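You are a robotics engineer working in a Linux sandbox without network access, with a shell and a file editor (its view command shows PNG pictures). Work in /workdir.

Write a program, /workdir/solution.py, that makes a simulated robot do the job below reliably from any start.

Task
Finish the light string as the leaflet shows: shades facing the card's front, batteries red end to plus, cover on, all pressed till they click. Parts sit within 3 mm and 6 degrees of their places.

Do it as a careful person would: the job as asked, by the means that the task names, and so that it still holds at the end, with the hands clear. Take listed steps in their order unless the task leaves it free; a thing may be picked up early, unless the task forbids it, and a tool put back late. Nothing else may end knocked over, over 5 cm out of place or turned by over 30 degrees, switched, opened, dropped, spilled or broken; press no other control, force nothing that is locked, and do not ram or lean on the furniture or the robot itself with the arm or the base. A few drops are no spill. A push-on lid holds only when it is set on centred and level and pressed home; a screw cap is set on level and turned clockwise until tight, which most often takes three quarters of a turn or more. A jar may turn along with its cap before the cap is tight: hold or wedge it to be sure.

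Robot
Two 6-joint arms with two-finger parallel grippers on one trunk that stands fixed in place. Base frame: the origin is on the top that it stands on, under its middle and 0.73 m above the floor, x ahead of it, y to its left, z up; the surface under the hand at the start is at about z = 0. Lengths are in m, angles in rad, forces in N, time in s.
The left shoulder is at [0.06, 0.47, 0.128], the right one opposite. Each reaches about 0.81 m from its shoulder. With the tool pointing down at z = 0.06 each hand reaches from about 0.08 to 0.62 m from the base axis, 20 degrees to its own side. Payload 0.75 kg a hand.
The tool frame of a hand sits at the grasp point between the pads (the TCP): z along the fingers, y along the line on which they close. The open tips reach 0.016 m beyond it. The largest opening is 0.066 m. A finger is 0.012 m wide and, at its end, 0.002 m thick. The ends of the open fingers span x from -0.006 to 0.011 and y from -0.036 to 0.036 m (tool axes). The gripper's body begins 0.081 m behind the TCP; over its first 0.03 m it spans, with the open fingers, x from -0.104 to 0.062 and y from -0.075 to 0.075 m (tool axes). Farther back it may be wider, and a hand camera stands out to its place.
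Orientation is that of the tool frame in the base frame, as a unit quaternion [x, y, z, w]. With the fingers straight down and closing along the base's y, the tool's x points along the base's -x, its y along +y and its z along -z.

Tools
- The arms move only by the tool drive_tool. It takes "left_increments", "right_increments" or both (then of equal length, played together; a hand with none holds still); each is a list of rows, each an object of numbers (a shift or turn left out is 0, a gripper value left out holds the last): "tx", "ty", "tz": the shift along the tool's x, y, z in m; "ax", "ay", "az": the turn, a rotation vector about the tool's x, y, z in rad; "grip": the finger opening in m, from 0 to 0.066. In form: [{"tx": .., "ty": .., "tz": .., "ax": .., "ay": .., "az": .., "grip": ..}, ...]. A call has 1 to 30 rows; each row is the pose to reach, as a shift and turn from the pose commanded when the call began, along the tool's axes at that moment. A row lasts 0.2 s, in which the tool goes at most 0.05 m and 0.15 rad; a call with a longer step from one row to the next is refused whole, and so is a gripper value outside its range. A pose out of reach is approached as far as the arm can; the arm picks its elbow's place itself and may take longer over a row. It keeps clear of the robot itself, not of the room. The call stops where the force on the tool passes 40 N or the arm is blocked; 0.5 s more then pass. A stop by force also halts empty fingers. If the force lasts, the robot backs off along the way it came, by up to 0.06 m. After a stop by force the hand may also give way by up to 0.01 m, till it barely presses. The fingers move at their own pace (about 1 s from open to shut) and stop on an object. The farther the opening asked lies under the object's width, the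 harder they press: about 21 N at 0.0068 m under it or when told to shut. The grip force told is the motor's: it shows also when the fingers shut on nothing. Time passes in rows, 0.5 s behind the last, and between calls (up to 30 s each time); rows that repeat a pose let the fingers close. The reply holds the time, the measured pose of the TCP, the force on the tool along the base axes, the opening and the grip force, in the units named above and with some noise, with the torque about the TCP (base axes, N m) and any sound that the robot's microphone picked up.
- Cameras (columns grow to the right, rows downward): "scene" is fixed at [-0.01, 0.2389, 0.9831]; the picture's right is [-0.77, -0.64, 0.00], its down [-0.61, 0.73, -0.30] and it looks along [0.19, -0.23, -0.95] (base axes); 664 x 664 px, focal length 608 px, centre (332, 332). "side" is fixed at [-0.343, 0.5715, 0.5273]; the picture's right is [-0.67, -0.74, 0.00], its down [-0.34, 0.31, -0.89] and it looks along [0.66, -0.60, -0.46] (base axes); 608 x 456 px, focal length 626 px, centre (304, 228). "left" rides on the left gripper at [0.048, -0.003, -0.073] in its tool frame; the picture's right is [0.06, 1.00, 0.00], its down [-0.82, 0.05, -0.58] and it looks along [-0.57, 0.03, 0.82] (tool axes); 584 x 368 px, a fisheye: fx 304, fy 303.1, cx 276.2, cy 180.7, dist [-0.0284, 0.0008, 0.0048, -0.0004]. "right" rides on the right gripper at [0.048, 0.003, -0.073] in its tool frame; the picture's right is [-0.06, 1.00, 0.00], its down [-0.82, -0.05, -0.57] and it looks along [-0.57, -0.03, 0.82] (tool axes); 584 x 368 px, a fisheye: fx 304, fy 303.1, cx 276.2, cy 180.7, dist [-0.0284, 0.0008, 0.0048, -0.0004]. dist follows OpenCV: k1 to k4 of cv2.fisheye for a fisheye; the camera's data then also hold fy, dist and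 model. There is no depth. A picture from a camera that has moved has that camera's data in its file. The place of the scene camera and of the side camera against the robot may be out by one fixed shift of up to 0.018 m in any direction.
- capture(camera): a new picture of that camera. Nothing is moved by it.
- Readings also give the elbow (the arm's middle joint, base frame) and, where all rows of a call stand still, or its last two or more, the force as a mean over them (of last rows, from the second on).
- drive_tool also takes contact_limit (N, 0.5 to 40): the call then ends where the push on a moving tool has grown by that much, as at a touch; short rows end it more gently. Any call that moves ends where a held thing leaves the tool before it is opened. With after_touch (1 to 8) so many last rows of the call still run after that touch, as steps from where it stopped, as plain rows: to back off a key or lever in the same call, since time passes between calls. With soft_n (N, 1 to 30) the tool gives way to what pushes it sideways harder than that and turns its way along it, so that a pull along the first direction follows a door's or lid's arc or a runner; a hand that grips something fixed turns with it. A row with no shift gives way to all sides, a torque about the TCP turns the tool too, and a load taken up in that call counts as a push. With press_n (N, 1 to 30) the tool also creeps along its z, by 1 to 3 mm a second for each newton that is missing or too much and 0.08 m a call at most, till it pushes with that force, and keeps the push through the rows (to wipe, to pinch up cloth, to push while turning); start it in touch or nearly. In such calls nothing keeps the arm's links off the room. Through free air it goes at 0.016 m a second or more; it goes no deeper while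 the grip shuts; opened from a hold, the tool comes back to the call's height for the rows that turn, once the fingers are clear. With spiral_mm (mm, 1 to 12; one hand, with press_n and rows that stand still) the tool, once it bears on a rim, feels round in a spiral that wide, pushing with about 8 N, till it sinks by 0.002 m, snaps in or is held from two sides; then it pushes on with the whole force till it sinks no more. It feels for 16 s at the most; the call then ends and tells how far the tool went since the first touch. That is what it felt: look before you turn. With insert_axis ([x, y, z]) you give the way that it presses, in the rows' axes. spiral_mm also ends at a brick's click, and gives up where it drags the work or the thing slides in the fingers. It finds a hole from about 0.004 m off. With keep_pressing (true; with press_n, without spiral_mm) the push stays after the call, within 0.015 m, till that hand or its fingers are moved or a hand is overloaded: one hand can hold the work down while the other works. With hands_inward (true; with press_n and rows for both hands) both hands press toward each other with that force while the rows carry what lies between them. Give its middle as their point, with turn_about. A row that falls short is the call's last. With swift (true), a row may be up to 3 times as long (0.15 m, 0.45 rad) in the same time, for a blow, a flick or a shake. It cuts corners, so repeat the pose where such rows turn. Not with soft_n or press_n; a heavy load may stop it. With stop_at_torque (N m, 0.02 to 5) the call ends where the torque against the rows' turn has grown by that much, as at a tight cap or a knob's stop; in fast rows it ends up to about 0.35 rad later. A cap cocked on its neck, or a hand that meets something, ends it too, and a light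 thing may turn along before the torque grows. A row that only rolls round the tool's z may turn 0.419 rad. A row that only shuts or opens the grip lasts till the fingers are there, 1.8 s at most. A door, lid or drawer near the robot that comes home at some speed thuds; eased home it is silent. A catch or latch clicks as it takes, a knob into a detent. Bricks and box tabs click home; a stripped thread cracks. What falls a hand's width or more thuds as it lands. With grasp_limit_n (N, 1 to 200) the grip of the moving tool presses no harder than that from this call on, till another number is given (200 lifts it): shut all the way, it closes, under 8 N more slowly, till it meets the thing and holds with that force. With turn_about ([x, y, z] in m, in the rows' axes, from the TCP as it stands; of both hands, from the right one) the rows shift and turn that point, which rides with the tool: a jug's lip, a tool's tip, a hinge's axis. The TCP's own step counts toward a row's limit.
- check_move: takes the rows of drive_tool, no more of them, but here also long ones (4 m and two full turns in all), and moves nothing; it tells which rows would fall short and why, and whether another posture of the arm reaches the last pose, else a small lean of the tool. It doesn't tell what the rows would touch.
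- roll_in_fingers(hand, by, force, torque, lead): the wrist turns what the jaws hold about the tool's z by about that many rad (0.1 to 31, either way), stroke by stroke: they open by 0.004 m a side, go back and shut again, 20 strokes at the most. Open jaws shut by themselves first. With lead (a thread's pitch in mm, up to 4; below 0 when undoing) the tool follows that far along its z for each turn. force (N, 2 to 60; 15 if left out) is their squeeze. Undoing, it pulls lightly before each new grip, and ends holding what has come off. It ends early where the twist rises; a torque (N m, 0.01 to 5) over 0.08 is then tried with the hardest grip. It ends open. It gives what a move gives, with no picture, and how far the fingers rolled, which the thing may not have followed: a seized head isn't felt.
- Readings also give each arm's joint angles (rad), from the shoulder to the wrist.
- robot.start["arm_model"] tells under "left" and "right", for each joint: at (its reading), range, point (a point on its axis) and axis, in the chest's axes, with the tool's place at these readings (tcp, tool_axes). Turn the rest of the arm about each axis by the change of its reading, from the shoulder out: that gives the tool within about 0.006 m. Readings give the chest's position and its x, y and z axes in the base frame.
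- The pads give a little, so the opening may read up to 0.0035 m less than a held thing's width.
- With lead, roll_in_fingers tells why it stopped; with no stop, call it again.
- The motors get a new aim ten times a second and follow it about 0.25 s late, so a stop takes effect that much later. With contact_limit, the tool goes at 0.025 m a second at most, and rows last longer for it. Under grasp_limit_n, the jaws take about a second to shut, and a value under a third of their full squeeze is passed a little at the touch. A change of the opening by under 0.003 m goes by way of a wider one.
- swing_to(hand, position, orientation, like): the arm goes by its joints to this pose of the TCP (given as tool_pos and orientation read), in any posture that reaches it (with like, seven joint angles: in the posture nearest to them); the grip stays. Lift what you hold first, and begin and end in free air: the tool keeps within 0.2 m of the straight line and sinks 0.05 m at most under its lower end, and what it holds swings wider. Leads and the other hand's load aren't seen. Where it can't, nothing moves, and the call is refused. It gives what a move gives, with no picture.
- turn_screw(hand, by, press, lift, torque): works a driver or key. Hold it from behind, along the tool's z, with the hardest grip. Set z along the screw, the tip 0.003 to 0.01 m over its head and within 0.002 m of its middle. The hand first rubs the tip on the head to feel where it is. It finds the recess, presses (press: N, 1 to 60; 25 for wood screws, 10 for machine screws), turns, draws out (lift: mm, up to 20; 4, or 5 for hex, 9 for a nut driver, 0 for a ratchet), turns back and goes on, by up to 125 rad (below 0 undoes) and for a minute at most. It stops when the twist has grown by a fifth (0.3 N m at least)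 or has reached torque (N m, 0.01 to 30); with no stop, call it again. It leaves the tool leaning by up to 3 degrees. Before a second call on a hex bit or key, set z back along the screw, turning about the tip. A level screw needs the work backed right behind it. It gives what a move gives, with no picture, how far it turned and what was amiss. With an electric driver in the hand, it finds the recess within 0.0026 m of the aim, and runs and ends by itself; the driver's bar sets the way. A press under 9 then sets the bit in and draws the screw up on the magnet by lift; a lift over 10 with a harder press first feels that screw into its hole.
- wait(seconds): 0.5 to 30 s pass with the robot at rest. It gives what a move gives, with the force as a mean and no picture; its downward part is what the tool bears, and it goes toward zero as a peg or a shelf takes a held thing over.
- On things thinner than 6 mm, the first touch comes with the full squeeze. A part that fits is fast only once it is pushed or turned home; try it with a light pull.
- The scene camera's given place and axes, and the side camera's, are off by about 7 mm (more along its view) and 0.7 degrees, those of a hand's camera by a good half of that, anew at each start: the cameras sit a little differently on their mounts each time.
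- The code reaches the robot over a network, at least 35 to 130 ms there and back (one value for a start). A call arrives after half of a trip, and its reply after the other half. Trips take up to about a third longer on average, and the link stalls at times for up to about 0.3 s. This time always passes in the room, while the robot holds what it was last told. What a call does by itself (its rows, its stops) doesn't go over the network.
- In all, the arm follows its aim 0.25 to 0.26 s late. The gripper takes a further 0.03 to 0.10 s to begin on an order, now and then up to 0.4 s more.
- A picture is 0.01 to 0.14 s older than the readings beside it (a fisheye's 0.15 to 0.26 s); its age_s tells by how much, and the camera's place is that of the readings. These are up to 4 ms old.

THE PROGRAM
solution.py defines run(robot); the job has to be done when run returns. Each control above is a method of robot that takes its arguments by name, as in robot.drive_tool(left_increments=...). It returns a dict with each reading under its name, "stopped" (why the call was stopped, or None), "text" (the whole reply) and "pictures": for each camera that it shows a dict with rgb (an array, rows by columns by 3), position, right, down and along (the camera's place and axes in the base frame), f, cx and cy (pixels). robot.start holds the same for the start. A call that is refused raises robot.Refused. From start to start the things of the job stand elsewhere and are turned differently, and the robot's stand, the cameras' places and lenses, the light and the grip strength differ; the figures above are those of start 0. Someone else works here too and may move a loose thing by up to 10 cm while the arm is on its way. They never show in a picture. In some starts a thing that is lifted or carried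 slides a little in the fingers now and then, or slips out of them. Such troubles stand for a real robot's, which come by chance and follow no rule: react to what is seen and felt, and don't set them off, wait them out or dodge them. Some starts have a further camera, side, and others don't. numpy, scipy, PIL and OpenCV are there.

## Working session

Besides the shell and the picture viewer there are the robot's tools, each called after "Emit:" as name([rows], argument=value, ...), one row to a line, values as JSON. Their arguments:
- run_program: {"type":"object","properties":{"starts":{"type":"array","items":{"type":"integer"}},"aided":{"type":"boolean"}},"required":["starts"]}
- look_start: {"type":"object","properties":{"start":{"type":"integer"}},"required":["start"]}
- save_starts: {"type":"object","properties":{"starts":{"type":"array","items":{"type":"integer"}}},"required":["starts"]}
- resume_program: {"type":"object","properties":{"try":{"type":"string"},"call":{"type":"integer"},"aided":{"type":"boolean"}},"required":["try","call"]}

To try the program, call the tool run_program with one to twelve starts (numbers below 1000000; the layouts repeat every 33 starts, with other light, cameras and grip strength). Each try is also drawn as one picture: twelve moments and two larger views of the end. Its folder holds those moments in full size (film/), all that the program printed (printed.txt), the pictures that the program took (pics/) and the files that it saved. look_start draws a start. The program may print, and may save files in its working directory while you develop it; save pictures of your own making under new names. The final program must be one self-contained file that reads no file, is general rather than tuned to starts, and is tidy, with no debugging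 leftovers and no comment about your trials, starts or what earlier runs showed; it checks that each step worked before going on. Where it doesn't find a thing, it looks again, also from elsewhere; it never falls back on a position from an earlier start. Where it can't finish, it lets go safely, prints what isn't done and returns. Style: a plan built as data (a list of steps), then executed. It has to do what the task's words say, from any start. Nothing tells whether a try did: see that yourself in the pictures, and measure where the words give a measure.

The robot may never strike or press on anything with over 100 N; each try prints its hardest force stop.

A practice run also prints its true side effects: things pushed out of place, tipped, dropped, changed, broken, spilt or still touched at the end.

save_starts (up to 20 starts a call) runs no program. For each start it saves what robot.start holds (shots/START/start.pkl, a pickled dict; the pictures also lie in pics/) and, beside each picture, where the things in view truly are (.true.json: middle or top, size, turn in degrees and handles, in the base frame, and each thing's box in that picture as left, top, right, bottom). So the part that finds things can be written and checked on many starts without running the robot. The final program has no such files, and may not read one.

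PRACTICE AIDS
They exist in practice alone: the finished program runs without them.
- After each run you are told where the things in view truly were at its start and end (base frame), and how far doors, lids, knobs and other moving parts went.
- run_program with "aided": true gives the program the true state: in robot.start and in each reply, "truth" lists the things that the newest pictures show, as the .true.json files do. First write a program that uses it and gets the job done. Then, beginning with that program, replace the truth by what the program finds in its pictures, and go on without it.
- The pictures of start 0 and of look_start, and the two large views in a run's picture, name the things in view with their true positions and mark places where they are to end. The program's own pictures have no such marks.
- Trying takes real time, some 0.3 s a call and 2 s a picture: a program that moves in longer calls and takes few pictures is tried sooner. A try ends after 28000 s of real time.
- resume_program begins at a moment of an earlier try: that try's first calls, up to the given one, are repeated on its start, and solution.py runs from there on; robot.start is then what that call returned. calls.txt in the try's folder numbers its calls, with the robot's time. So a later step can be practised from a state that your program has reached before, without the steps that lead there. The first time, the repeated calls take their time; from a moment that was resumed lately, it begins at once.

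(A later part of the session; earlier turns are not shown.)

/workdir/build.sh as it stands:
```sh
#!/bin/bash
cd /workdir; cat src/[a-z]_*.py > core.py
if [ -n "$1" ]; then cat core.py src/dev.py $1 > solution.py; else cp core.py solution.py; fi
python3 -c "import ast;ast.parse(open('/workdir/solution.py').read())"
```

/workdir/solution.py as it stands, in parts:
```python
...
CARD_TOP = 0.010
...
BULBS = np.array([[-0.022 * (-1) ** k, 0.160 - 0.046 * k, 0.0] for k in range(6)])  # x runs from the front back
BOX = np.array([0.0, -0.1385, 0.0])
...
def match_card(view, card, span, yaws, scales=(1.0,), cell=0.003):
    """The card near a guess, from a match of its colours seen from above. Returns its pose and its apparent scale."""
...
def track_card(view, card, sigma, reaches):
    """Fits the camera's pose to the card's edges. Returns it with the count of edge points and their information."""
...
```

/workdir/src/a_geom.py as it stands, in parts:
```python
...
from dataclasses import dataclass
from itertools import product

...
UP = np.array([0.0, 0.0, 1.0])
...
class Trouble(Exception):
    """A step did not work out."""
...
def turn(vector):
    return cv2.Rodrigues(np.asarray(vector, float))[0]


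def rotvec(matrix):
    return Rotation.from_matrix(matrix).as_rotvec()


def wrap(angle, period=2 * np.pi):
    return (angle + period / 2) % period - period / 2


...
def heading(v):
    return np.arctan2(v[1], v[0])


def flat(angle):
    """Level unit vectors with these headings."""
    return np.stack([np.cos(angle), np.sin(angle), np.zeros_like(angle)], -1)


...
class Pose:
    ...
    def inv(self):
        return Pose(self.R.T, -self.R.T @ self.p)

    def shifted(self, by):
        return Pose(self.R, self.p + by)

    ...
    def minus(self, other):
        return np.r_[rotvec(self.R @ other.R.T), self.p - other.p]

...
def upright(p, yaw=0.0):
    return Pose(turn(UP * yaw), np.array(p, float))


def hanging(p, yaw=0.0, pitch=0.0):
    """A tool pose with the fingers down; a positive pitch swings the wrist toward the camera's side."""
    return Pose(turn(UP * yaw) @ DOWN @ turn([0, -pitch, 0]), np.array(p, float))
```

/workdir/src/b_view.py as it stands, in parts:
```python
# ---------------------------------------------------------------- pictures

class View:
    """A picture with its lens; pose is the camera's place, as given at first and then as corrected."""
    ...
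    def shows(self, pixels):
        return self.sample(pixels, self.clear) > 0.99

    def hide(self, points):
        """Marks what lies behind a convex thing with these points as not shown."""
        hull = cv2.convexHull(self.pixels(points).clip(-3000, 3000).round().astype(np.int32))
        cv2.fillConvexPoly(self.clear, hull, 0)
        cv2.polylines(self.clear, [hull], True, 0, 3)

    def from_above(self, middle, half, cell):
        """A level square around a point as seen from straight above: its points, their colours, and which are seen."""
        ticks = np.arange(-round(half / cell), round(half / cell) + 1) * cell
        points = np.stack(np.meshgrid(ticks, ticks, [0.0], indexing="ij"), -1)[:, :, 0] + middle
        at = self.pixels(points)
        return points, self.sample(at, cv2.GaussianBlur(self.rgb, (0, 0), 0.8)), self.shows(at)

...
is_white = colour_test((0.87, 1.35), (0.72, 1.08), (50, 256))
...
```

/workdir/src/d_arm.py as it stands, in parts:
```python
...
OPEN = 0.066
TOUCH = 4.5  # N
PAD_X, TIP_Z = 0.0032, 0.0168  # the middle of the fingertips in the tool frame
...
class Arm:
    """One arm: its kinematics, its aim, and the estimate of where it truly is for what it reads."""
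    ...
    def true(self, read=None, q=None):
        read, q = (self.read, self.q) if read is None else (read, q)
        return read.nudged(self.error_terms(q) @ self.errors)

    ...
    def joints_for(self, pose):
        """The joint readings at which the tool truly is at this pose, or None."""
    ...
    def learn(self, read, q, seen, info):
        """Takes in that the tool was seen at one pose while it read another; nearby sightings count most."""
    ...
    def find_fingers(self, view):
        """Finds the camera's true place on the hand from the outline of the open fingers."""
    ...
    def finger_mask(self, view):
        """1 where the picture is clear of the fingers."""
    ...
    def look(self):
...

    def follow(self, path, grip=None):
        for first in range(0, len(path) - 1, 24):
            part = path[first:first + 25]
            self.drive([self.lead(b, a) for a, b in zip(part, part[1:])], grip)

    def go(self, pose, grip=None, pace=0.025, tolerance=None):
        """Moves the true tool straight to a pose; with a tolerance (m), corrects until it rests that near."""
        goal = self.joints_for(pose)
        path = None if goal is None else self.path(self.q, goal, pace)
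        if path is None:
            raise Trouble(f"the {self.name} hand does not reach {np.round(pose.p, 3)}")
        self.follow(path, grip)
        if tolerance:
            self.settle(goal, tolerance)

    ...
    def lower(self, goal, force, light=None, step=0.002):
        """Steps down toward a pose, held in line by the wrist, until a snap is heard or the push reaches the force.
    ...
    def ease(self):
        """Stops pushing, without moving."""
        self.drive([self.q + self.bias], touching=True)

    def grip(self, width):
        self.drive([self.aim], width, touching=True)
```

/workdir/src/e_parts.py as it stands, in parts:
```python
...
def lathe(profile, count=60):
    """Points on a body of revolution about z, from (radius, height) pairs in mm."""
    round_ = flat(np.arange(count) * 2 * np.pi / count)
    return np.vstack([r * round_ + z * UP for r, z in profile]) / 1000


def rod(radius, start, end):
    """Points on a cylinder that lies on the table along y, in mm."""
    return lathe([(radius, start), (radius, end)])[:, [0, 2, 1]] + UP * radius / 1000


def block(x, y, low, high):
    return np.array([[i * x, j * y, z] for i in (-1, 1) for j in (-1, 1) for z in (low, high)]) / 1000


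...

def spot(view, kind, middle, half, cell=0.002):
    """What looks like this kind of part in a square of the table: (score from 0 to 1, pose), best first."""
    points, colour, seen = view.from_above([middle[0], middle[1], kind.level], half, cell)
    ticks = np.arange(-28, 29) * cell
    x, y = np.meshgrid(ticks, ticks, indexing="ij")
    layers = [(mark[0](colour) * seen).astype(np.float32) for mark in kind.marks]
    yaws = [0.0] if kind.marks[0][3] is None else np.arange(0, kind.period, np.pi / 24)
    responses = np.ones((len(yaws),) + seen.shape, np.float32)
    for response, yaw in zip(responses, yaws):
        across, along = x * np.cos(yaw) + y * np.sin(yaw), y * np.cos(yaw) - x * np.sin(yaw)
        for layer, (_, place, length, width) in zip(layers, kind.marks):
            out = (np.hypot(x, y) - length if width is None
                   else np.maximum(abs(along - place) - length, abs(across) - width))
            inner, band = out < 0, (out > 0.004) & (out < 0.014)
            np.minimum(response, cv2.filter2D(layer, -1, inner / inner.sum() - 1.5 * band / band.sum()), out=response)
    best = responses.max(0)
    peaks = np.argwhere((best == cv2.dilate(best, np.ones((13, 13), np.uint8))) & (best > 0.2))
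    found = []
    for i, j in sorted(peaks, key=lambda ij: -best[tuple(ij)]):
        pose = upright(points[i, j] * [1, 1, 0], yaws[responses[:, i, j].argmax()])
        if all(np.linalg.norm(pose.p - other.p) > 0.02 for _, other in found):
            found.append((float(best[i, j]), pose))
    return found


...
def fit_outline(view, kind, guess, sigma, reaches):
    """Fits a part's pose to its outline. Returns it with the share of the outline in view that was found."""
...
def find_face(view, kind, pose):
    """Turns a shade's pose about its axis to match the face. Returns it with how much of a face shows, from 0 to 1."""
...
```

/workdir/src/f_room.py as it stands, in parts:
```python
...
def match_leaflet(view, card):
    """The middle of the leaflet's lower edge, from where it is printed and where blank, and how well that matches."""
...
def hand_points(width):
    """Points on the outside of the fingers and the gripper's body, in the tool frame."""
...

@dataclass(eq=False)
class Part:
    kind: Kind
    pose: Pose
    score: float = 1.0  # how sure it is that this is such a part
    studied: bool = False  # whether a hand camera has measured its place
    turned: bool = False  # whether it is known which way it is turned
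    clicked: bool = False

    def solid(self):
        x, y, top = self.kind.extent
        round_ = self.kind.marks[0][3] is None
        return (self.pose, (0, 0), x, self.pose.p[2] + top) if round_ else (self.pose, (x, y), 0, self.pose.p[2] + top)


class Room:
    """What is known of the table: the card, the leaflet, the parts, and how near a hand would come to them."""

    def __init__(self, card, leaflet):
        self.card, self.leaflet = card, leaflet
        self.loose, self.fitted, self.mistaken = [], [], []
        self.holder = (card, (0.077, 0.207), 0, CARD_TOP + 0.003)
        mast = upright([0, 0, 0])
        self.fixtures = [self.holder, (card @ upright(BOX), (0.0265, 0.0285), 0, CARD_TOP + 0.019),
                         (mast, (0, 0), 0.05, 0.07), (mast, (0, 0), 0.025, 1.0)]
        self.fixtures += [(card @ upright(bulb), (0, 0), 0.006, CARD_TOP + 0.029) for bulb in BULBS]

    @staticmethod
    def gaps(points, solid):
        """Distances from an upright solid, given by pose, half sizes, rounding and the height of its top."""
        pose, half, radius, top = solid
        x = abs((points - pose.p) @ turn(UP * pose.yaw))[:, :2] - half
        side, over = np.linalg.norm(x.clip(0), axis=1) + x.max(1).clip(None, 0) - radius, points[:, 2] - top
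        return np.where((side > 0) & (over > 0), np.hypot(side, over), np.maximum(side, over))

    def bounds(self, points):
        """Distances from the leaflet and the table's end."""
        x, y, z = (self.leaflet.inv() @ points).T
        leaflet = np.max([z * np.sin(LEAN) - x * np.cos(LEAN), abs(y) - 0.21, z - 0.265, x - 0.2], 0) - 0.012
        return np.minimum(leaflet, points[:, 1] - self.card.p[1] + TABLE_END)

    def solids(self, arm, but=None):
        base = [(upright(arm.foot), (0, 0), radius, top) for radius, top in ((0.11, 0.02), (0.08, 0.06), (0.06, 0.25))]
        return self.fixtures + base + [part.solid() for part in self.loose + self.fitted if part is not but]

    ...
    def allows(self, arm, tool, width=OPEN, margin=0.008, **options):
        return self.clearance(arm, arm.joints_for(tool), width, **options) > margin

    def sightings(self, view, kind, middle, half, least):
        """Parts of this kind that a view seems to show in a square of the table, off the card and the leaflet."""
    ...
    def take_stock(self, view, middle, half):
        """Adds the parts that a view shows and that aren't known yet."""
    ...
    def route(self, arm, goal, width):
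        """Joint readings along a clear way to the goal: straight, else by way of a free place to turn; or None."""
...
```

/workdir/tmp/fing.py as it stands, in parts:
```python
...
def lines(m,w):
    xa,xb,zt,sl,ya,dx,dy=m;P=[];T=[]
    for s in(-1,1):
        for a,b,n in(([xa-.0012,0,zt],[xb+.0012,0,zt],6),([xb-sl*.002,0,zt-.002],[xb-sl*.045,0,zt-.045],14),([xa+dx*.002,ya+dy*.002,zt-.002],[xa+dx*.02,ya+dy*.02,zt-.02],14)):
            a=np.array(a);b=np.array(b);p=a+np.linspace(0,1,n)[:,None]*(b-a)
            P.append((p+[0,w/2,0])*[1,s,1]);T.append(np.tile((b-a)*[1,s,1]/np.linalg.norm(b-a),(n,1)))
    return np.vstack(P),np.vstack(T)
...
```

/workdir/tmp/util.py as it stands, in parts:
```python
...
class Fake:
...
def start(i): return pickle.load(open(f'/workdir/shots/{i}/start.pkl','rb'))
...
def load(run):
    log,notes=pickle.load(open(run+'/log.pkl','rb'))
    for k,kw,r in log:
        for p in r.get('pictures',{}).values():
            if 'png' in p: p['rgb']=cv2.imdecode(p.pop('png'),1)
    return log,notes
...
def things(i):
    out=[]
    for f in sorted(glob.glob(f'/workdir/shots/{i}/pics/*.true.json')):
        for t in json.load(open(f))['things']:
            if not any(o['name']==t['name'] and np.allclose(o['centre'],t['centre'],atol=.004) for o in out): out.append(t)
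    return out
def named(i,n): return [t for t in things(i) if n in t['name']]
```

```bash
cd /workdir && printf '\n\n' >> src/b_view.py && cat > src/g_job.py <<'EOF'
# ---------------------------------------------------------------- the job

CARRY = 0.072  # the height of a part's underside on its way
SLACK = 0.014  # by which the fingers are wider than a part as they go down round it
SEARCH = [(0, 0)] + [0.0014 * flat(a)[:2] for a in np.arange(4) * np.pi / 2]  # offsets to try where a part catches


class Job:
    def __init__(self, robot):
        self.robot = robot
        self.arms = [Arm(robot, name) for name in ("left", "right")]
        self.room = self.overview = None

    # moving and looking

    def travel(self, arm, pose, grip=None, then=None):
        """Takes one hand to a pose by a clear way, and from there straight on to another; the other hand stands aside."""
        for other in self.arms:
            if other is not arm:
                self.park(other)
        self.move(arm, pose, grip, then)

    def move(self, arm, pose, grip=None, then=None):
        goal = arm.joints_for(pose)
        path = None if goal is None else self.room.route(arm, goal, max(arm.width, grip or 0))
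        if path is None:
            raise Trouble(f"the {arm.name} hand has no clear way to {np.round(pose.p, 3)}")
        last = None if then is None else arm.joints_for(then)
        arm.follow(path + ([] if last is None else (arm.path(goal, last, 0.02) or [])[1:]), grip)

    def park(self, arm):
        aside = hanging([0.33, arm.shoulder[1], 0.2])
        if np.linalg.norm(arm.true().p - aside.p) < 0.03:
            return
        if self.room:
            self.move(arm, aside, None if arm.load else OPEN)
        else:
            arm.go(aside, OPEN, pace=0.035)

    def nearest(self, point):
        return sorted(self.arms, key=lambda arm: np.linalg.norm(arm.foot - point))

    def sight(self, arm):
        """Takes a picture with a hand; measures its load, and corrects its place by the card if that shows."""
        view = arm.look()
        if arm.load:
            self.measure_load(arm, view)
        for part in self.room.fitted:
            view.hide(part.pose @ part.kind.cloud)
        first, card = not arm.sightings, self.room.card
        if first:
            seen, scale = match_card(view, card, 0.06, np.radians(np.arange(-12, 13, 3)), (0.8, 0.9, 1, 1.1, 1.2))
            view.pose = card @ seen.inv() @ view.pose
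            view.pose.p = card.p + (view.pose.p - card.p) / scale
        pose, count, info = track_card(view, card, np.repeat([0.04, 0.015] if first else [0.01, 0.004], 3), (10, 5, 3, 2))
        if count > (100 if first else 25):
            tool = pose @ arm.lens.inv()
            lever = np.eye(6)
            lever[3:, :3] = np.cross(np.eye(3), pose.p - tool.p).T
            arm.learn(view.read, view.q, tool, lever.T @ info @ lever / 0.3 ** 2)
        view.pose, view.clear = arm.true(view.read, view.q) @ arm.lens, arm.finger_mask(view)
        return view

    def measure_load(self, arm, view):
        """Finds how the held part sits in the fingers, and hides it in the view."""
        kind, world = arm.load.kind, view.pose
        view.pose = arm.lens
        pose, share = fit_outline(view, kind, arm.load.pose, [0.01, 0.03, 0.01, 0.003, 0.001, 0.003], (16, 8, 4, 2, 2))
        if arm.width < 0.004 or share < 0.35:
            raise Trouble(f"the {kind.name} is not in the fingers as it should be")
        if kind.face and arm.load.turned:
            turned, shown = find_face(view, kind, pose)
            pose = turned if shown > 0.3 else pose
        arm.load.pose = pose
        view.hide(pose @ kind.cloud)
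        view.pose = world

    def viewpoints(self, arm, point, preference):
        """Poses from which a hand looks at a point on the table; preference gives the cost of each hand yaw."""
        options = product(np.radians(np.arange(-180, 180, 15)), ((0.07, 0.10, 0), (0.04, 0.10, 0.7), (0.0, 0.12, 1.5), (0.12, 0.10, 1.6)))
        for yaw, (back, height, _) in sorted(options, key=lambda option: preference(option[0]) + option[1][2]):
            tool = hanging(point * [1, 1, 0] - back * flat(yaw) + height * UP, yaw)
            if self.room.allows(arm, tool, margin=0.014):
                yield tool

    def look_at(self, arm, point, preference):
        for tool in islice(self.viewpoints(arm, point, preference), 6):
            goal = arm.joints_for(tool)
            if self.room.route(arm, goal, OPEN):
                self.travel(arm, tool, OPEN)
                return self.sight(arm)
        raise Trouble(f"the {arm.name} hand cannot look at {np.round(point, 3)}")

    # finding things

    def fixed_view(self, camera, card):
        """A picture of a fixed camera whose pose is corrected by the card, and the card's pose; or None."""
        view = View(self.robot.capture(camera=camera)["pictures"][camera])
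        seen, _ = match_card(view, card or upright([0.25, 0, CARD_TOP]), 0.15, np.radians(np.arange(-21, 22, 3)))
        pose, count, _ = track_card(view, seen, [0.012] * 3 + [0.015] * 3, (6, 4, 2, 2))
        if count < 80:
            return None
        seen = view.pose @ pose.inv() @ seen
        card = card or upright([*seen.p[:2], CARD_TOP], seen.yaw)
        view.pose = card @ seen.inv() @ view.pose
        return view, card

    def survey(self):
        """Finds the card, the leaflet and the parts, and has each hand take its bearings from the card."""
        for arm in self.arms:
            self.park(arm)
        for camera in (name for name in ("scene", "side") if name in self.robot.start["pictures"]):
            found = self.fixed_view(camera, None)
            if found:
                break
        else:
            raise Trouble("the card is not in view")
        self.overview, card = found
        self.camera = camera
        self.room = Room(card, match_leaflet(self.overview, card)[0])
        self.room.take_stock(self.overview, card.p, 0.5)
        for arm in self.arms[::-1]:
            side = np.sign(arm.shoulder[1])
            found = arm.find_fingers(View(self.robot.start["pictures"][arm.name])) or arm.find_fingers(arm.look())
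            for place in ([-0.07, 0.17 * side, 0.14], [-0.04, 0.12 * side, 0.10]):
                self.travel(arm, hanging(card @ place), OPEN)
                found = found or arm.find_fingers(arm.look())
                self.sight(arm)
            if not (found and arm.sightings):
                raise Trouble(f"the {arm.name} camera does not show its fingers and the card")

    def search(self, kind):
        """Looks over the table anew, with the fixed camera and then, if none of this kind shows, with the hands."""
        room = self.room
        for arm in self.arms:
            self.park(arm)
        view = View(self.robot.capture(camera=self.camera)["pictures"][self.camera])
        view.pose, self.overview, room.loose = self.overview.pose, view, []
        room.take_stock(view, room.card.p, 0.5)
        for x, y in product((0.12, 0.27, 0.42), (0.3, 0.12, -0.12, -0.3, -0.45)):
            if any(part.kind is kind for part in room.loose):
                return
            point = np.array([x, y, 0])
            arm = self.nearest(point)[0]
            bearing = heading(point - arm.foot)
            if any(self.viewpoints(arm, point, lambda yaw: abs(wrap(yaw - bearing)))):
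                room.take_stock(self.look_at(arm, point, lambda yaw: abs(wrap(yaw - bearing))), point, 0.12)

    def choose(self, kind, arm):
        """The loose part of this kind that is handiest for an arm."""
        if not any(part.kind is kind for part in self.room.loose):
            self.search(kind)
        needed = kind.count - sum(part.kind is kind for part in self.room.fitted)
        parts = sorted((part for part in self.room.loose if part.kind is kind), key=lambda part: -part.score)[:needed]
        if not parts:
            raise Trouble(f"no loose {kind.name} is to be seen")
        return min(parts, key=lambda part: np.linalg.norm(part.pose.p - arm.foot))

    def locate(self, view, part):
        """Measures a loose part's pose in a view, also if it lies some way off. Returns whether it is there."""
        kind, expected = part.kind, part.pose
        others = [other.pose.p for other in self.room.loose if other is not part and other.kind is kind and other.score > 0.6]
        guesses = [seen.pose for seen in self.room.sightings(view, kind, expected.p, 0.13, 0.2)
                   if all(np.linalg.norm(seen.pose.p - p) > 0.02 for p in others)]
        guesses.sort(key=lambda guess: np.linalg.norm(guess.p - expected.p))
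        for guess in [expected] * part.studied + guesses[:3]:
            yaws = [guess.yaw + turn_ for turn_ in kind.lookalikes] if kind.lookalikes else [expected.yaw]
            pose, share = max((fit_outline(view, kind, upright([*guess.p[:2], expected.p[2]], yaw),
                                           [0.003, 0.003, 0.1, 0.01, 0.01, 0.002], (16, 8, 4, 2, 2)) for yaw in yaws),
                              key=lambda fit: fit[1])
            if share > 0.5:
                moved = np.linalg.norm((pose.p - expected.p)[:2]) > 0.01
                part.pose, part.score = upright(pose.p, pose.yaw), 2.0
                part.studied, part.turned = True, (part.turned and not moved) or not kind.face
                return True
        return False

    def study(self, arm, part):
        """Looks at a loose part, from several sides if its face is turned away. Returns whether it is there."""
        tried, hint = [], None

        def cost(yaw):
            if hint is not None:
                return 2 * abs(wrap(yaw - hint))
            fresh = min([abs(wrap(yaw - before)) for before in tried] + [2.0])
            return 0.3 * abs(wrap(yaw - arm.true().yaw)) - 2 * fresh

        for _ in range(5):
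            view = self.look_at(arm, part.pose.p, cost)
            tried.append(arm.true().yaw)
            if not self.locate(view, part):
                return False
            if part.turned:
                break
            pose, shown = find_face(view, part.kind, part.pose)
            hint = pose.yaw if shown > 0.06 and hint is None else None
            if shown > 0.4:
                part.pose, part.turned = pose, True
                break
        return True

    def give_up(self, part):
        """Looks over the table again for a part that isn't where it was seen; a place that misleads twice is left."""
        doubted, part.score = part.score < 0.6, 0
        self.search(part.kind)
        for other in self.room.loose:
            if other.kind is part.kind and np.linalg.norm(other.pose.p - part.pose.p) < 0.015:
                other.score = 0.5
                if doubted:
                    self.room.loose.remove(other)
                    self.room.mistaken.append(other)
                break

    # taking parts

    def grasps(self, arm, part, for_fitting):
        """Clear grips on a loose part, the best first: its pose as one of its like poses, the grip, the opening."""
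        kind = part.kind
        poses = [part.pose @ upright([0, 0, 0], a) for a in np.arange(0, 6.28, kind.period or np.pi / 12)]
        if for_fitting:
            options = product(poses, kind.leeway if part.turned else (), (0,))
        else:
            options = product(poses, kind.grips, np.radians([0, 15, -15, 25, -25, 35, -35]))
        for pose, yaw, pitch in sorted(options, key=lambda o: 4 * abs(o[1]) * for_fitting + 8 * abs(o[2])
                                       + 0.3 * abs(wrap(o[0].yaw + kind.side + o[1]))):
            grasp, opening = kind.grasp(yaw, pitch), kind.width(yaw) + SLACK
            tool = pose @ grasp
            if (self.room.allows(arm, tool, opening, 0.004, but=part) and (tool @ hand_points(opening))[:, 2].min() > 0.003
                    and self.room.allows(arm, tool.shifted(UP * 0.045), margin=0.004, but=part)
                    and self.room.allows(arm, tool.shifted(UP * (CARRY - pose.p[2])))):
                yield pose, grasp, opening

    def pick(self, arm, part, pose, grasp, opening):
        """Takes a part up, after a last look at it. Returns False, with the hand raised, if it isn't as expected."""
        raised = (pose @ grasp).shifted(UP * (CARRY - pose.p[2]))
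        self.travel(arm, raised, OPEN, then=(pose @ grasp).shifted(UP * 0.045))
        part.pose = pose
        there = self.locate(self.sight(arm), part)
        off = part.pose.minus(pose)
        part.pose = upright(part.pose.p, pose.yaw + wrap(off[2], part.kind.period or 1e-6))
        if not there or np.linalg.norm(off[3:5]) > 0.01 or abs(wrap(part.pose.yaw - pose.yaw)) > 0.25:
            part.studied = there
            arm.go(raised)
            return False
        tool = part.pose @ grasp
        arm.go(tool.shifted(UP * 0.04), opening, tolerance=0.0015)
        arm.go(tool, pace=0.015, tolerance=0.001)
        arm.grip(0)
        if abs(arm.width - (opening - SLACK)) > 0.006:
            arm.grip(opening)
            arm.go(raised)
            part.studied = False
            return False
        self.room.loose.remove(part)
        part.pose, arm.load = grasp.inv(), part
        arm.go(tool.shifted(UP * (CARRY - pose.p[2])), pace=0.02)
        return True

    def free_places(self, arm, fitter):
        """Places on the bare table where an arm can set its load down so that the fitter can grip it for fitting."""
        room, part = self.room, arm.load
        points, colour, seen = self.overview.from_above([0.2, 0, 0], 0.36, 0.01)
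        reach = np.linalg.norm(part.kind.extent[:2]) if part.kind.lookalikes else part.kind.extent[0]
        bare = cv2.distanceTransform((is_white(colour) & seen).astype(np.uint8), cv2.DIST_L2, 3) * 0.01 > reach + 0.01
        points, bare = points[::2, ::2].reshape(-1, 3), bare[::2, ::2].ravel()
        gap = np.min([room.gaps(points, solid) for solid in room.solids(arm)] + [room.bounds(points)], 0) - reach
        far = np.max([np.linalg.norm(points - a.foot, axis=1) for a in (arm, fitter)], 0)
        cost = 0.3 * ~bare + 3 * (0.04 - gap).clip(0) + abs(far - 0.3) + 0.3 * np.linalg.norm(points - arm.true().p, axis=1)
        usable = np.flatnonzero((gap > 0.015) & (far < 0.58) & (points[:, 0] > 0.07))
        for i in usable[cost[usable].argsort()][:60]:
            for yaw in np.radians([0, 45, -45, 90, -90, 135, -135, 180]):
                place = upright(points[i], yaw)
                tool = place @ part.pose.inv()
                if (room.allows(arm, tool, arm.width + SLACK) and room.allows(arm, tool.shifted(UP * CARRY))
                        and any(self.grasps(fitter, Part(part.kind, place, turned=True), True))):
                    yield place

    def set_down(self, arm, fitter):
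        """Puts the load on the table, within the fitter's reach."""
        part = arm.load
        place = next(self.free_places(arm, fitter), None)
        if place is None:
            raise Trouble(f"there is no free place for the {part.kind.name}")
        tool = place @ part.pose.inv()
        self.travel(arm, tool.shifted(UP * CARRY), then=tool.shifted(UP * 0.04))
        self.sight(arm)
        tool = place @ part.pose.inv()
        arm.go(tool.shifted(UP * 0.014), pace=0.015)
        arm.lower(tool, TOUCH, step=0.003)
        self.let_go(arm, self.room.loose)

    def let_go(self, arm, among, opening=None):
        """Opens the fingers where they are and lifts them clear; the part joins a list."""
        part, tool = arm.load, arm.true()
        arm.ease()
        arm.grip(min(opening or arm.width + SLACK, OPEN))
        arm.load, part.pose = None, tool @ part.pose
        part.pose = upright(part.pose.p, part.pose.yaw)
        among.append(part)
        arm.go(tool.shifted(UP * (CARRY - part.pose.p[2])), pace=0.02)
        return part

    def fetch(self, kind, seat):
        """Gets a part into a hand that reaches the seat, with the grip for fitting it. Returns that arm."""
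        tool = (seat @ kind.grasp()).shifted(UP * (CARRY - seat.p[2]))
        able = [arm for arm in self.nearest(seat.p) if self.room.allows(arm, tool, margin=0.004, bounds_only=True)]
        if not able:
            raise Trouble("neither hand reaches the place")
        for _ in range(8):
            part = self.choose(kind, able[0])
            near = self.nearest(part.pose.p)[0]
            if not (part.studied and part.turned) and not self.study(near, part):
                self.give_up(part)
                continue
            choices = ((arm, direct, grasp) for direct, arms in ((True, able), (False, self.nearest(part.pose.p)))
                       for arm in arms for grasp in self.grasps(arm, part, direct))
            arm, direct, grasp = next(choices, (None, None, None))
            if arm is None:
                raise Trouble(f"the {kind.name} cannot be gripped where it is")
            if self.pick(arm, part, *grasp):
                if direct:
                    return arm
                self.set_down(arm, able[0])
        raise Trouble(f"the {kind.name} could not be taken up")

    # fitting parts

    def set_on(self, arm, seat, way):
        """Lowers the load onto its seat, trying a little to each side if it catches, and lets go of it there."""
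        part = arm.load
        ahead = np.array(way.survey) + UP * (CARRY - seat.p[2])
        first = (seat @ part.pose.inv()).shifted(ahead)
        self.travel(arm, first if self.room.allows(arm, first, arm.width, bounds_only=True)
                    else first.shifted(-np.array(way.survey)))
        self.sight(arm)
        over = (seat @ part.pose.inv()).shifted(UP * (CARRY - seat.p[2]))
        arm.go(over)
        for offset in SEARCH:
            arm.go((seat @ part.pose.inv()).shifted(UP * (way.hover + 0.004)), pace=0.015, tolerance=0.001)
            self.sight(arm)
            goal = seat.shifted(np.r_[offset, 0]) @ part.pose.inv()
            arm.go(goal.shifted(UP * way.hover), tolerance=0.0005)
            part.clicked, left = arm.lower(goal, way.force, way.entered)
            if part.clicked or left < way.entered:
                return self.let_go(arm, self.room.fitted, way.opening)
            arm.ease()
        raise Trouble(f"the {part.kind.name} does not go onto its place")

    def press(self, arm, part, seat, force):
        """Presses on a part's top with the shut fingertips until it clicks."""
        top = seat.p + UP * part.kind.extent[2]
        goal = hanging(top, seat.yaw + part.kind.side)
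        goal = goal.shifted(-goal.R @ [PAD_X, 0, TIP_Z])
        self.travel(arm, goal.shifted(UP * 0.05), 0.004)
        arm.go(goal.shifted(UP * 0.02), tolerance=0.001)
        self.sight(arm)
        arm.go(goal.shifted(UP * 0.014), tolerance=0.0007)
        clicked, _ = arm.lower(goal, force)
        part.clicked |= clicked
        arm.ease()
        arm.go(goal.shifted(UP * 0.05))

    def adjust(self, arm, part, seat, force):
        """Grips a shade on its bulb, turns it to the front, and presses it if it hasn't clicked."""
        grasp = part.kind.grasp(np.clip(wrap(seat.yaw - part.pose.yaw) / 2, -0.5, 0.5))
        tool = upright([*seat.p[:2], part.pose.p[2]], part.pose.yaw) @ grasp
        self.travel(arm, tool.shifted(UP * (CARRY - seat.p[2])), OPEN, then=tool.shifted(UP * 0.045))
        self.sight(arm)
        arm.go(tool.shifted(UP * 0.04), part.kind.width(0) + SLACK, tolerance=0.001)
        arm.go(tool, pace=0.015, tolerance=0.0007)
        arm.grip(0)
        self.room.fitted.remove(part)
        part.pose, arm.load = grasp.inv(), part
        self.sight(arm)
        goal = seat @ part.pose.inv()
        arm.go(Pose(turn(UP * wrap(goal.yaw - arm.true().yaw)) @ arm.true().R, arm.true().p), touching=True)
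        if not part.clicked:
            part.clicked, _ = arm.lower(arm.true().shifted(-UP * 0.004), force)
        self.let_go(arm, self.room.fitted)

    def inspect(self, arm, part, seat):
        """Measures how a part lies at its seat. Returns its turn and shift from there."""
        kind = part.kind
        view = self.look_at(arm, seat.p, lambda yaw: 2 * abs(wrap(yaw - seat.yaw - kind.side)))
        pose, share = fit_outline(view, kind, seat, [0.02, 0.02, 0.05, 0.002, 0.002, 0.004], (12, 6, 3, 2, 2))
        if kind.face:
            pose, shown = find_face(view, kind, pose)
            pose = pose if shown > 0.2 else pose @ upright([0, 0, 0], 1.0)
        if share < 0.4:
            self.room.fitted.remove(part)
            raise Trouble(f"the {kind.name} is not on its place")
        part.pose = upright(pose.p, pose.yaw if kind.period else seat.yaw)
        return part.pose.minus(seat)

    def fit(self, kind, place, way):
        """Fits one part at a place on the card, and sees that it sits there."""
        seat = self.room.card @ upright(place)
        part = next((part for part in self.room.fitted
                     if part.kind is kind and np.linalg.norm((part.pose.p - seat.p)[:2]) < 0.012), None)
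        arm = self.nearest(seat.p)[0]
        if part is None:
            arm = self.fetch(kind, seat)
            part = self.set_on(arm, seat, way)
        for _ in range(3):
            if way.push and not part.clicked:
                self.press(arm, part, seat, way.push)
            off = self.inspect(arm, part, seat)
            if (part.clicked or off[5] < 0.001) and abs(off[2]) < np.radians(3.5) and np.linalg.norm(off[3:]) < 0.003:
                part.pose = seat
                return
            if not way.push:
                self.adjust(arm, part, seat, way.force)
        raise Trouble(f"the {kind.name} does not sit right")

    # after trouble, and at the end

    def recover(self):
        """Lifts the hands, and sets down what they hold."""
        for arm in self.arms:
            arm.ease()
            if arm.load and arm.width < 0.004:
                arm.load = None
            if not arm.load and arm.width < OPEN - 0.02 and arm.true().p[2] < 0.07:
                arm.grip(arm.width + 0.008)
            tool = arm.true()
            if tool.p[2] < 0.085:
                arm.go(tool.shifted(UP * (0.095 - tool.p[2])), pace=0.015)
            if arm.load:
                self.set_down(arm, arm)

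    def stand_clear(self):
        for arm in self.arms:
            self.park(arm)


EOF
cat > src/h_plan.py <<'EOF'
# ---------------------------------------------------------------- the plan

@dataclass
class Way:
    """How a kind of part is fitted. Heights count from where it sits in the end."""
    survey: tuple  # a shift from there to where the hand's camera sees enough of the card
    hover: float  # the height from which it is lowered step by step
    entered: float  # the height under which it has found its way
    force: float  # the most with which the grip pushes it
    push: float = 0.0  # the most with which the fingertips then press on it, if they do
    opening: float = 0.0  # how far the fingers open as they let go, if there is little room


ONTO_BULB = Way((0.025, 0, 0), hover=0.030, entered=0.006, force=14)
INTO_BOX = Way((0, -0.02, 0), hover=0.021, entered=0.008, force=5, push=16, opening=0.022)
ONTO_BOX = Way((0, -0.02, 0), hover=0.014, entered=0.004, force=8, push=22)

PLAN = [
    ("find the card and the parts", Job.survey, ()),
    *((f"fit a {kind.name} on bulb {k + 1}", Job.fit, (kind, BULBS[k] + UP * 0.006, ONTO_BULB))
      for first, kind in enumerate((PUMPKIN, GHOST, CAULDRON)) for k in (first, first + 3)),
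    ("fit the rear battery", Job.fit, (BATTERY, BOX + [0.015, 0, 0.0055], INTO_BOX)),
    ("fit the front battery", Job.fit, (BATTERY, BOX + [-0.015, 0, 0.0055], INTO_BOX)),
    ("fit the cover", Job.fit, (COVER, BOX + UP * 0.0125, ONTO_BOX)),
]
ATTEMPTS = 4


def attempt(job, name, action, arguments=()):
    """Runs one action and tells whether it worked."""
    try:
        action(job, *arguments)
        return True
    except (Trouble, job.robot.Refused) as trouble:
        print(f"{name}: {trouble}")
        return False


def run(robot):
    job = Job(robot)
    steps = list(PLAN)
    while steps:
        for _ in range(ATTEMPTS):
            if attempt(job, *steps[0]):
                print("done:", steps.pop(0)[0])
                break
            attempt(job, "make the hands free", Job.recover)
        else:
            break
    attempt(job, "take the hands away", Job.stand_clear)
    for name, _, _ in steps:
        print("NOT DONE:", name)
EOF
python3 - <<'EOF'
p='/workdir/src/a_geom.py';s=open(p).read()
s=s.replace("import product","import islice, product");open(p,'w').write(s)
p='/workdir/src/d_arm.py';s=open(p).read()
s=s.replace('''    def follow(self, path, grip=None):''','''    def follow(self, path, grip=None, touching=False):''').replace("zip(part, part[1:])], grip)","zip(part, part[1:])], grip, touching)")
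s=s.replace("pace=0.025, tolerance=None):","pace=0.025, tolerance=None, touching=False):").replace("self.follow(path, grip)\n","self.follow(path, grip, touching)\n")
open(p,'w').write(s)
p='/workdir/src/e_parts.py';s=open(p).read()
a=s.index("@dataclass(eq=False)\nclass Kind");b=s.index("def spot(")
s=s[:a]+'''@dataclass(eq=False)
class Kind:
    """A kind of part. Its frame lies in the middle of its underside and is parallel to the card's once it is fitted."""
    name: str
    count: int
    pieces: list  # convex pieces: points and colour test
    marks: list  # patches seen from above: colour test, place along y, half length, half width (none if round)
    level: float  # the height of those patches
    period: float  # the turn after which it is as good as before; 0 if any turn is
    waist: float  # the height at which it is gripped
    depth: float  # the place of that grip along the tool's z
    widths: tuple  # its width there, in the grip for fitting it and across that
    side: float = 0.0  # the hand's yaw against the part in the grip for fitting it
    leeway: tuple = (0.0,)  # the turns from that grip with which it can still be fitted
    grips: tuple = (0.0,)  # the turns from that grip with which it can be lifted
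    lookalikes: tuple = ()  # the turns at which its patches look the same, unless they are round
    profile: list = ()  # (radius, height) in mm of a shade's body
    face: list = ()  # dark ovals on the -x side: bearing and half width in degrees, height and half height in mm
    faint: bool = False

    def __post_init__(self):
        self.cloud = np.vstack([points for points, _ in self.pieces])
        self.extent = abs(self.cloud).max(0)

    def width(self, yaw):
        return self.widths[int(abs(np.sin(yaw)) > 0.7)]

    def grasp(self, yaw=0.0, pitch=0.0):
        """The tool's pose in the part's frame; with no yaw and pitch it is the grip for fitting the part."""
        tool = hanging(UP * self.waist, self.side + yaw, pitch)
        return tool.shifted(-tool.R @ [PAD_X, 0, self.depth])


PUMPKIN_BODY = [(19.8 * np.cos(a) ** 0.85, 16 + 16 * np.sign(a) * abs(np.sin(a)) ** 0.85) for a in np.linspace(-1.1, 1.3, 21)]
GHOST_BODY = [(18, 0), (16.5, 6), (15.7, 14)] + [(15.5 * np.cos(a), 28.5 + 15.5 * np.sin(a)) for a in np.linspace(0, 1.4, 12)]
CAULDRON_BODY = [(12, 0), (15.5, 4), (17.8, 9), (18.8, 15), (17.8, 29), (17.8, 32)]
FACED = dict(period=2 * np.pi, leeway=np.radians([0, 15, -15, 30, -30]), grips=np.radians(np.arange(0, 360, 15)))

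PUMPKIN = Kind("pumpkin", 2, [(lathe(PUMPKIN_BODY), is_orange), (lathe([(2.9, 31.5), (2.7, 39)]), is_green)],
               [(is_orange, 0, 0.018, None)], level=0.018, waist=0.017, depth=0.006, widths=(0.040, 0.040),
               profile=PUMPKIN_BODY, face=[(-26, 10, 21, 3), (26, 10, 21, 3), (0, 30, 9, 2)], **FACED)
GHOST = Kind("ghost", 2, [(lathe(GHOST_BODY), is_white)],
             [(is_ghostly, 0, 0.013, None)], level=0.031, waist=0.022, depth=0.006, widths=(0.032, 0.032),
             profile=GHOST_BODY, face=[(-20, 8, 29, 3), (20, 8, 29, 3), (0, 9, 20, 3)], faint=True, **FACED)
CAULDRON = Kind("cauldron", 2, [(lathe(CAULDRON_BODY), is_purple), (lathe([(14.4, 32), (14.4, 33)]), is_lime)],
                [(is_lime, 0, 0.014, None)], level=0.033, period=0, waist=0.017, depth=0.006, widths=(0.038, 0.038))
BATTERY = Kind("battery", 2, [(rod(7, -11, 25), is_blue), (rod(7, -24, -11), is_red)],
               [(is_blue, 0.007, 0.017, 0.006), (is_red, -0.018, 0.006, 0.006)], level=0.011, period=2 * np.pi,
               waist=0.007, depth=0.0128, widths=(0.014, 0.05), side=np.pi / 2, grips=(0, np.pi), lookalikes=(0,))
COVER = Kind("cover", 1, [(block(29.5, 31.5, 0, 9), is_green), (block(5, 17, 20.9, 21), is_green)],
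             [(is_green, 0, 0.030, 0.029)], level=0.008, period=np.pi, waist=0.016, depth=0.0125, widths=(0.010, 0.034),
             side=np.pi / 2, grips=(0, np.pi / 2), lookalikes=(0, np.pi / 2))
KINDS = (PUMPKIN, GHOST, CAULDRON, BATTERY, COVER)


'''+s[b:]
open(p,'w').write(s)
p='/workdir/src/f_room.py';s=open(p).read()
s=s.replace('''        round_ = self.kind.marks[0][3] is None
        return (self.pose, (0, 0), x, self.pose.p[2] + top) if round_ else (self.pose, (x, y), 0, self.pose.p[2] + top)''','''        return self.pose, *(((x, y), 0) if self.kind.lookalikes else ((0, 0), x)), self.pose.p[2] + top''')
open(p,'w').write(s)
EOF
cat > src/dev.py <<'EOF'


# ======== dev harness
import pickle as _pk, traceback as _tb, time as _time, sys as _sys
np.set_printoptions(suppress=True, linewidth=170, precision=1)
class Rec:
    def __init__(s, robot):
        s._r=robot; s.start=robot.start; s.Refused=robot.Refused; s.log=[('start',{},robot.start)]; s.notes=[]; s.lines=[]
    def say(s,*a):
        s.lines.append(f'[{len(s.log)-1}] '+' '.join(map(str,a)))
    def __getattr__(s,k):
        def f(**kw):
            r=getattr(s._r,k)(**kw); s.log.append((k,kw,r))
            if k!='capture' and k!='check_move':
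                ex=[x for x in r['text'].split('\n') if not x.startswith(('left_','right_','chest','clock','left joints','right joints'))]
                if ex: s.say('   ',ex)
            return r
        return f
    def save(s):
        for k,kw,r in s.log:
            for p in r.get('pictures',{}).values():
                if isinstance(p.get('rgb'),np.ndarray): p['png']=cv2.imencode('.png',p.pop('rgb'))[1]
        _pk.dump((s.log,s.notes),open('log.pkl','wb'))
        open('trace.txt','w').write('\n'.join(s.lines)+'\n')
_R=None
def _P(p): return (p.R.copy(),p.p.copy())
def _s(p): return f'{p.p*1000} yaw {np.degrees(wrap(p.yaw)):.1f}'
def _hook(owner,name,after=None,before=None):
    g=globals(); f=g[name] if owner is None else getattr(owner,name)
    def w(*a,**k):
        c=before(*a,**k) if before else None
        r=f(*a,**k)
        if after: after(c,r,*a,**k)
        return r
    if owner is None: g[name]=w
    else: setattr(owner,name,w)
def _caller(): return _sys._getframe(3).f_code.co_name
def _look(c,v,arm):
    v.call=len(_R.log)-1; v.arm=arm.name
_hook(Arm,'look',_look)
def _fo(c,r,view,kind,guess,*a):
    _R.notes.append(dict(t='fit',call=getattr(view,'call',None),arm=getattr(view,'arm',None),kind=kind.name,cam=_P(view.pose),guess=_P(guess),pose=_P(r[0]),share=r[1],by=_caller(),clear=np.packbits(view.clear>0)))
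    _R.say('   fit',_caller(),kind.name,'share %.2f'%r[1],'moved',r[0].minus(guess)*1000,'at',r[0].p*1000)
_hook(None,'fit_outline',_fo)
def _ff(c,r,view,kind,pose):
    _R.notes.append(dict(t='face',call=getattr(view,'call',None),arm=getattr(view,'arm',None),kind=kind.name,cam=_P(view.pose),pose=_P(r[0]),shown=r[1],clear=np.packbits(view.clear>0)))
    _R.say('   face shown %.2f'%r[1],'turn %.1f'%np.degrees(rotvec(pose.R.T@r[0].R)[2]),'yaw %.1f'%np.degrees(wrap(r[0].yaw)))
_hook(None,'find_face',_ff)
def _tc(c,r,view,card,*a):
    _R.notes.append(dict(t='card',call=getattr(view,'call',len(_R.log)-1),arm=getattr(view,'arm',None),cam=_P(r[0]),prior=_P(view.pose),card=_P(card),count=r[1],info=r[2]))
    _R.say('   card',r[1],r[0].minus(view.pose)*1000)
_hook(None,'track_card',_tc)
_hook(None,'match_leaflet',lambda c,r,*a:_R.say('leaflet',_s(r[0]),'%.2f'%r[1]))
_hook(Arm,'find_fingers',lambda c,r,arm,v:_R.say('fingers',arm.name,r,arm.lens.minus(arm.nominal)*1000))
_hook(Room,'take_stock',lambda c,r,room,*a:_R.say('stock',[(p.kind.name[:3],round(p.score,2),(p.pose.p[:2]*1000).round().tolist()) for p in room.loose]))
def _low_b(arm,goal,*a,**k): return len(_R.log)
def _low(c,r,arm,goal,*a,**k):
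    rows=[x[2] for x in _R.log[c:]]
    _R.say('  lower',r[0],'left %.1f'%(r[1]*1000),'miss',(goal@[0,0,TIP_Z]-arm.true()@[0,0,TIP_Z])*1000,'z',np.array([x[arm.name+'_tool_pos'][2] for x in rows])[-9:]*1000,'Fz',np.array([x[arm.name+'_force'][2] for x in rows]))
_hook(Arm,'lower',_low,_low_b)
_hook(Arm,'grip',lambda c,r,arm,w:_R.say('  grip',w,'->',arm.width))
for _n in ('study','pick','set_down','set_on','press','adjust','search','give_up','recover','park_'):
    if hasattr(Job,_n): _hook(Job,_n,before=(lambda n:lambda job,*a,**k:_R.say(n.upper(),*[x.name if hasattr(x,'name') else x.kind.name+' '+_s(x.pose) if isinstance(x,Part) else _s(x) if isinstance(x,Pose) else '' for x in a]))(_n))
_hook(Job,'inspect',lambda c,r,*a:_R.say('INSPECT',r*1000))
_run=run
_print=print
def print(*a):
    _R.say('##',*a)
    if not str(a[0]).startswith('done'): _print(f'[{len(_R.log)-1}]',*a)
def run(robot):
    global _R
    _R=Rec(robot); t=_time.process_time()
    try: _run(_R)
    except Exception: _print(_tb.format_exc()[-1500:])
    finally:
        _print('calls',len(_R.log),'pics',sum(k=='capture' for k,_,_ in _R.log),'cpu %.0f'%(_time.process_time()-t)); _R.save()
EOF
echo "" > exp/none.py; ./build.sh exp/none.py; python3 -c "import core"; wc solution.py
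```

```text
 1454  8911 73367 solution.py
```

```bash
cd /workdir && cat > tmp/plan.py <<'EOF'
exec(open('/workdir/tmp/util.py').read())
import time
K={'pumpkin shade':PUMPKIN,'ghost shade':GHOST,'cauldron shade':CAULDRON,'battery':BATTERY,'battery cover':COVER}
for i in range(33):
    if not named(i,'card'): continue
    t0=time.time()
    st=start(i);job=Job(Fake(st));c=named(i,'card')[0]['centre'];card=upright([c[0],c[1],CARD_TOP])
    L=named(i,'leaflet')[0];f=upright(np.array(L['centre'])*[1,1,0],np.radians(L['yaw']+90))@upright([-.088,0,0])
    room=job.room=Room(card,f);job.overview=View(st['pictures']['scene'])
    for t in things(i):
        if t['name'] in K: room.loose.append(Part(K[t['name']],upright([*t['centre'][:2],.004*(t['name']=='battery')],np.radians(t['yaw']+90)),studied=True,turned=True))
    out=[]
    for name,_,(kind,place,way) in PLAN[1:]:
        seat=card@upright(place);tool=(seat@kind.grasp()).shifted(UP*(CARRY-seat.p[2]))
        able=[a for a in job.nearest(seat.p) if room.allows(a,tool,margin=.004,bounds_only=True)]
        if not able: out.append('UNREACH');continue
        if not any(p.kind is kind for p in room.loose): out.append('-');continue
        part=job.choose(kind,able[0]);near=job.nearest(part.pose.p)[0]
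        s=kind.name[:3]
        nv=len(list(islice(job.viewpoints(near,part.pose.p,lambda y:0),4)))
        if nv<4: s+=f'(views{nv})'
        ch=next(((a,d,g) for d,arms in((True,able),(False,job.nearest(part.pose.p))) for a in arms for g in job.grasps(a,part,d)),None)
        room.loose.remove(part)
        if ch is None: out.append(s+' NOGRASP');continue
        a,d,(pose,g,op)=ch
        if not d:
            a.load=Part(kind,g.inv());pl=next(job.free_places(a,able[0]),None)
            s+=f':{a.name[0]}>{able[0].name[0]} pitch{np.degrees(np.arccos(-g.R[2,2])):.0f} '+('NOPLACE' if pl is None else f'{pl.p[:2]}');a.load=None
        room.fitted.append(Part(kind,seat));out.append(s)
    print(i,card.p[:2],' | '.join(out),'%.0fs'%(time.time()-t0))
EOF
timeout 550 python3 tmp/plan.py
```

```text
0 [ 0.28 -0.01] pum | pum | gho | gho | cau | cau:l>r pitch0 [0.12 0.  ] | bat | bat | cov:r>r pitch15 [ 0.34 -0.36] 1s
1 [0.28 0.04] pum | pum:r>l pitch0 [0.1 0. ] | gho | gho | cau | cau | bat | bat | cov:r>r pitch25 [ 0.22 -0.24] 1s
2 [ 0.28 -0.01] pum | pum | gho | gho | cau | cau:l>r pitch0 [0.12 0.  ] | bat | bat | cov:r>r pitch15 [ 0.1  -0.18] 1s
3 [ 0.28 -0.01] pum | pum | gho | gho | cau | cau:l>r pitch0 [0.12 0.  ] | bat | bat | cov:r>r pitch15 [ 0.38 -0.36] 1s
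4 [0.28 0.04] pum | pum:r>l pitch0 [0.12 0.  ] | gho | gho | cau | cau | bat | bat | cov:r>r pitch25 [ 0.1  -0.18] 1s
5 [ 0.28 -0.01] pum | pum | gho | gho | cau | cau:l>r pitch0 [0.12 0.  ] | bat | bat | cov:r>r pitch15 [ 0.1  -0.18] 1s
6 [ 0.23 -0.01] pum | pum | gho | gho | cau | cau | bat | bat | cov:r>r pitch15 [ 0.16 -0.3 ] 1s
7 [ 0.28 -0.06] pum | pum:r>r pitch15 [ 0.14 -0.18] | gho | gho | cau | cau:l>r pitch0 [0.12 0.  ] | bat | bat | cov:r>r pitch15 [ 0.1  -0.18] 1s
8 [ 0.28 -0.01] pum | pum | gho | gho | cau | cau:l>r pitch0 [0.12 0.  ] | bat | bat:r>r pitch15 [ 0.12 -0.18] | cov:r>r pitch15 [ 0.1  -0.18] 1s
9 [0.23 0.04] pum | pum | gho | gho | cau | cau | bat | bat | cov:r>r pitch25 [ 0.36 -0.3 ] 1s
10 [ 0.28 -0.01] pum | pum | gho | gho | cau | cau:l>r pitch0 [0.12 0.  ] | bat | bat NOGRASP | cov 1s
11 [ 0.28 -0.01] pum | pum | gho:l>l pitch0 [0.32 0.32] | gho | cau | cau:l>r pitch0 [0.12 0.  ] | bat | bat | cov 1s
13 [ 0.28 -0.06] pum | pum | gho | gho | cau | cau:l>r pitch0 [0.12 0.  ] | bat | bat | cov:r>r pitch15 [ 0.1  -0.18] 1s
14 [ 0.28 -0.01] pum | pum | gho | gho | cau | cau:l>r pitch0 [0.12 0.  ] | bat | bat | cov 1s
15 [0.23 0.04] pum | pum | gho | gho | cau:l>l pitch15 [0.26 0.32] | cau | bat | bat | cov:r>r pitch15 [ 0.3  -0.36] 1s
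16 [0.28 0.04] pum | pum:r>l pitch0 [0.12 0.  ] | gho | gho | cau | cau | bat | bat | cov:r>r pitch25 [ 0.1  -0.18] 1s
17 [ 0.28 -0.06] pum | pum | gho | gho | cau | cau | bat | bat | cov:r>r pitch15 [ 0.1  -0.18] 0s
18 [0.23 0.04] pum | pum | gho | gho | cau | cau | bat | bat | cov:r>r pitch25 [ 0.3  -0.36] 1s
19 [0.23 0.04] pum | pum | gho | gho | cau:l>l pitch15 [0.34 0.36] | cau | bat | bat | cov(views0):r>r pitch35 [ 0.08 -0.18] 1s
20 [0.23 0.04] pum | pum | gho | gho | cau | cau | bat | bat | cov:r>r pitch25 [ 0.08 -0.18] 1s
21 [ 0.28 -0.01] pum | pum | gho | gho | cau | cau:l>r pitch0 [0.12 0.  ] | bat | bat | cov 1s
22 [0.28 0.04] pum | pum:r>l pitch0 [0.12 0.  ] | gho | gho | cau | cau | bat | bat | cov:r>r pitch25 [ 0.1  -0.18] 1s
23 [0.28 0.04] pum | pum:r>l pitch0 [0.12 0.  ] | gho | gho | cau | cau | bat | bat | cov:r>r pitch15 [ 0.1  -0.18] 1s
24 [ 0.28 -0.01] pum | pum | gho | gho | cau | cau:l>r pitch0 [0.12 0.  ] | bat | bat | cov:r>r pitch15 [ 0.1  -0.18] 1s
25 [0.28 0.04] pum | pum:r>l pitch0 [0.12 0.  ] | gho | gho | cau:l>l pitch15 [0.34 0.36] | cau | bat | bat | cov:r>r pitch25 [ 0.1  -0.18] 1s
26 [ 0.28 -0.01] pum | pum | gho | gho | cau | cau:l>r pitch0 [0.12 0.  ] | bat | bat | cov:r>r pitch15 [ 0.1  -0.18] 1s
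27 [0.28 0.04] pum | pum:r>l pitch0 [0.12 0.  ] | gho | gho | cau:l>l pitch15 [0.32 0.32] | cau | bat | bat | cov:r>r pitch25 [ 0.1  -0.18] 1s
28 [ 0.28 -0.01] pum | pum | gho | gho | cau | cau:l>r pitch0 [0.12 0.  ] | bat | bat | cov 1s
29 [ 0.28 -0.01] pum | pum | gho | gho | cau | cau:l>r pitch0 [0.12 0.  ] | bat | bat | cov:r>r pitch15 [ 0.1  -0.18] 1s
30 [ 0.28 -0.01] pum | pum | gho | gho | cau | cau:l>r pitch0 [0.12 0.  ] | bat | bat | cov:r>r pitch15 [ 0.1  -0.18] 1s
32 [ 0.28 -0.01] pum | pum | gho | gho | cau | cau:l>r pitch0 [0.12 0.  ] | bat | bat | cov:r>r pitch25 [ 0.1  -0.18] 1s
```

```bash
cd /workdir && python3 - <<'EOF'
p='/workdir/src/e_parts.py';s=open(p).read()
s=s.replace("side=np.pi / 2, grips=(0, np.pi), lookalikes=(0,))","side=-np.pi / 2, leeway=(0, np.pi), grips=(0, np.pi),\n               lookalikes=(0,))").replace("side=np.pi / 2, grips=(0, np.pi / 2)","side=-np.pi / 2, grips=(0, np.pi / 2)")
open(p,'w').write(s)
p='/workdir/src/h_plan.py';s=open(p).read()
s=s.replace("Way((0, -0.02, 0)","Way((0, 0, 0)")
open(p,'w').write(s)
EOF
./build.sh exp/none.py
```

```text
(no output)
```

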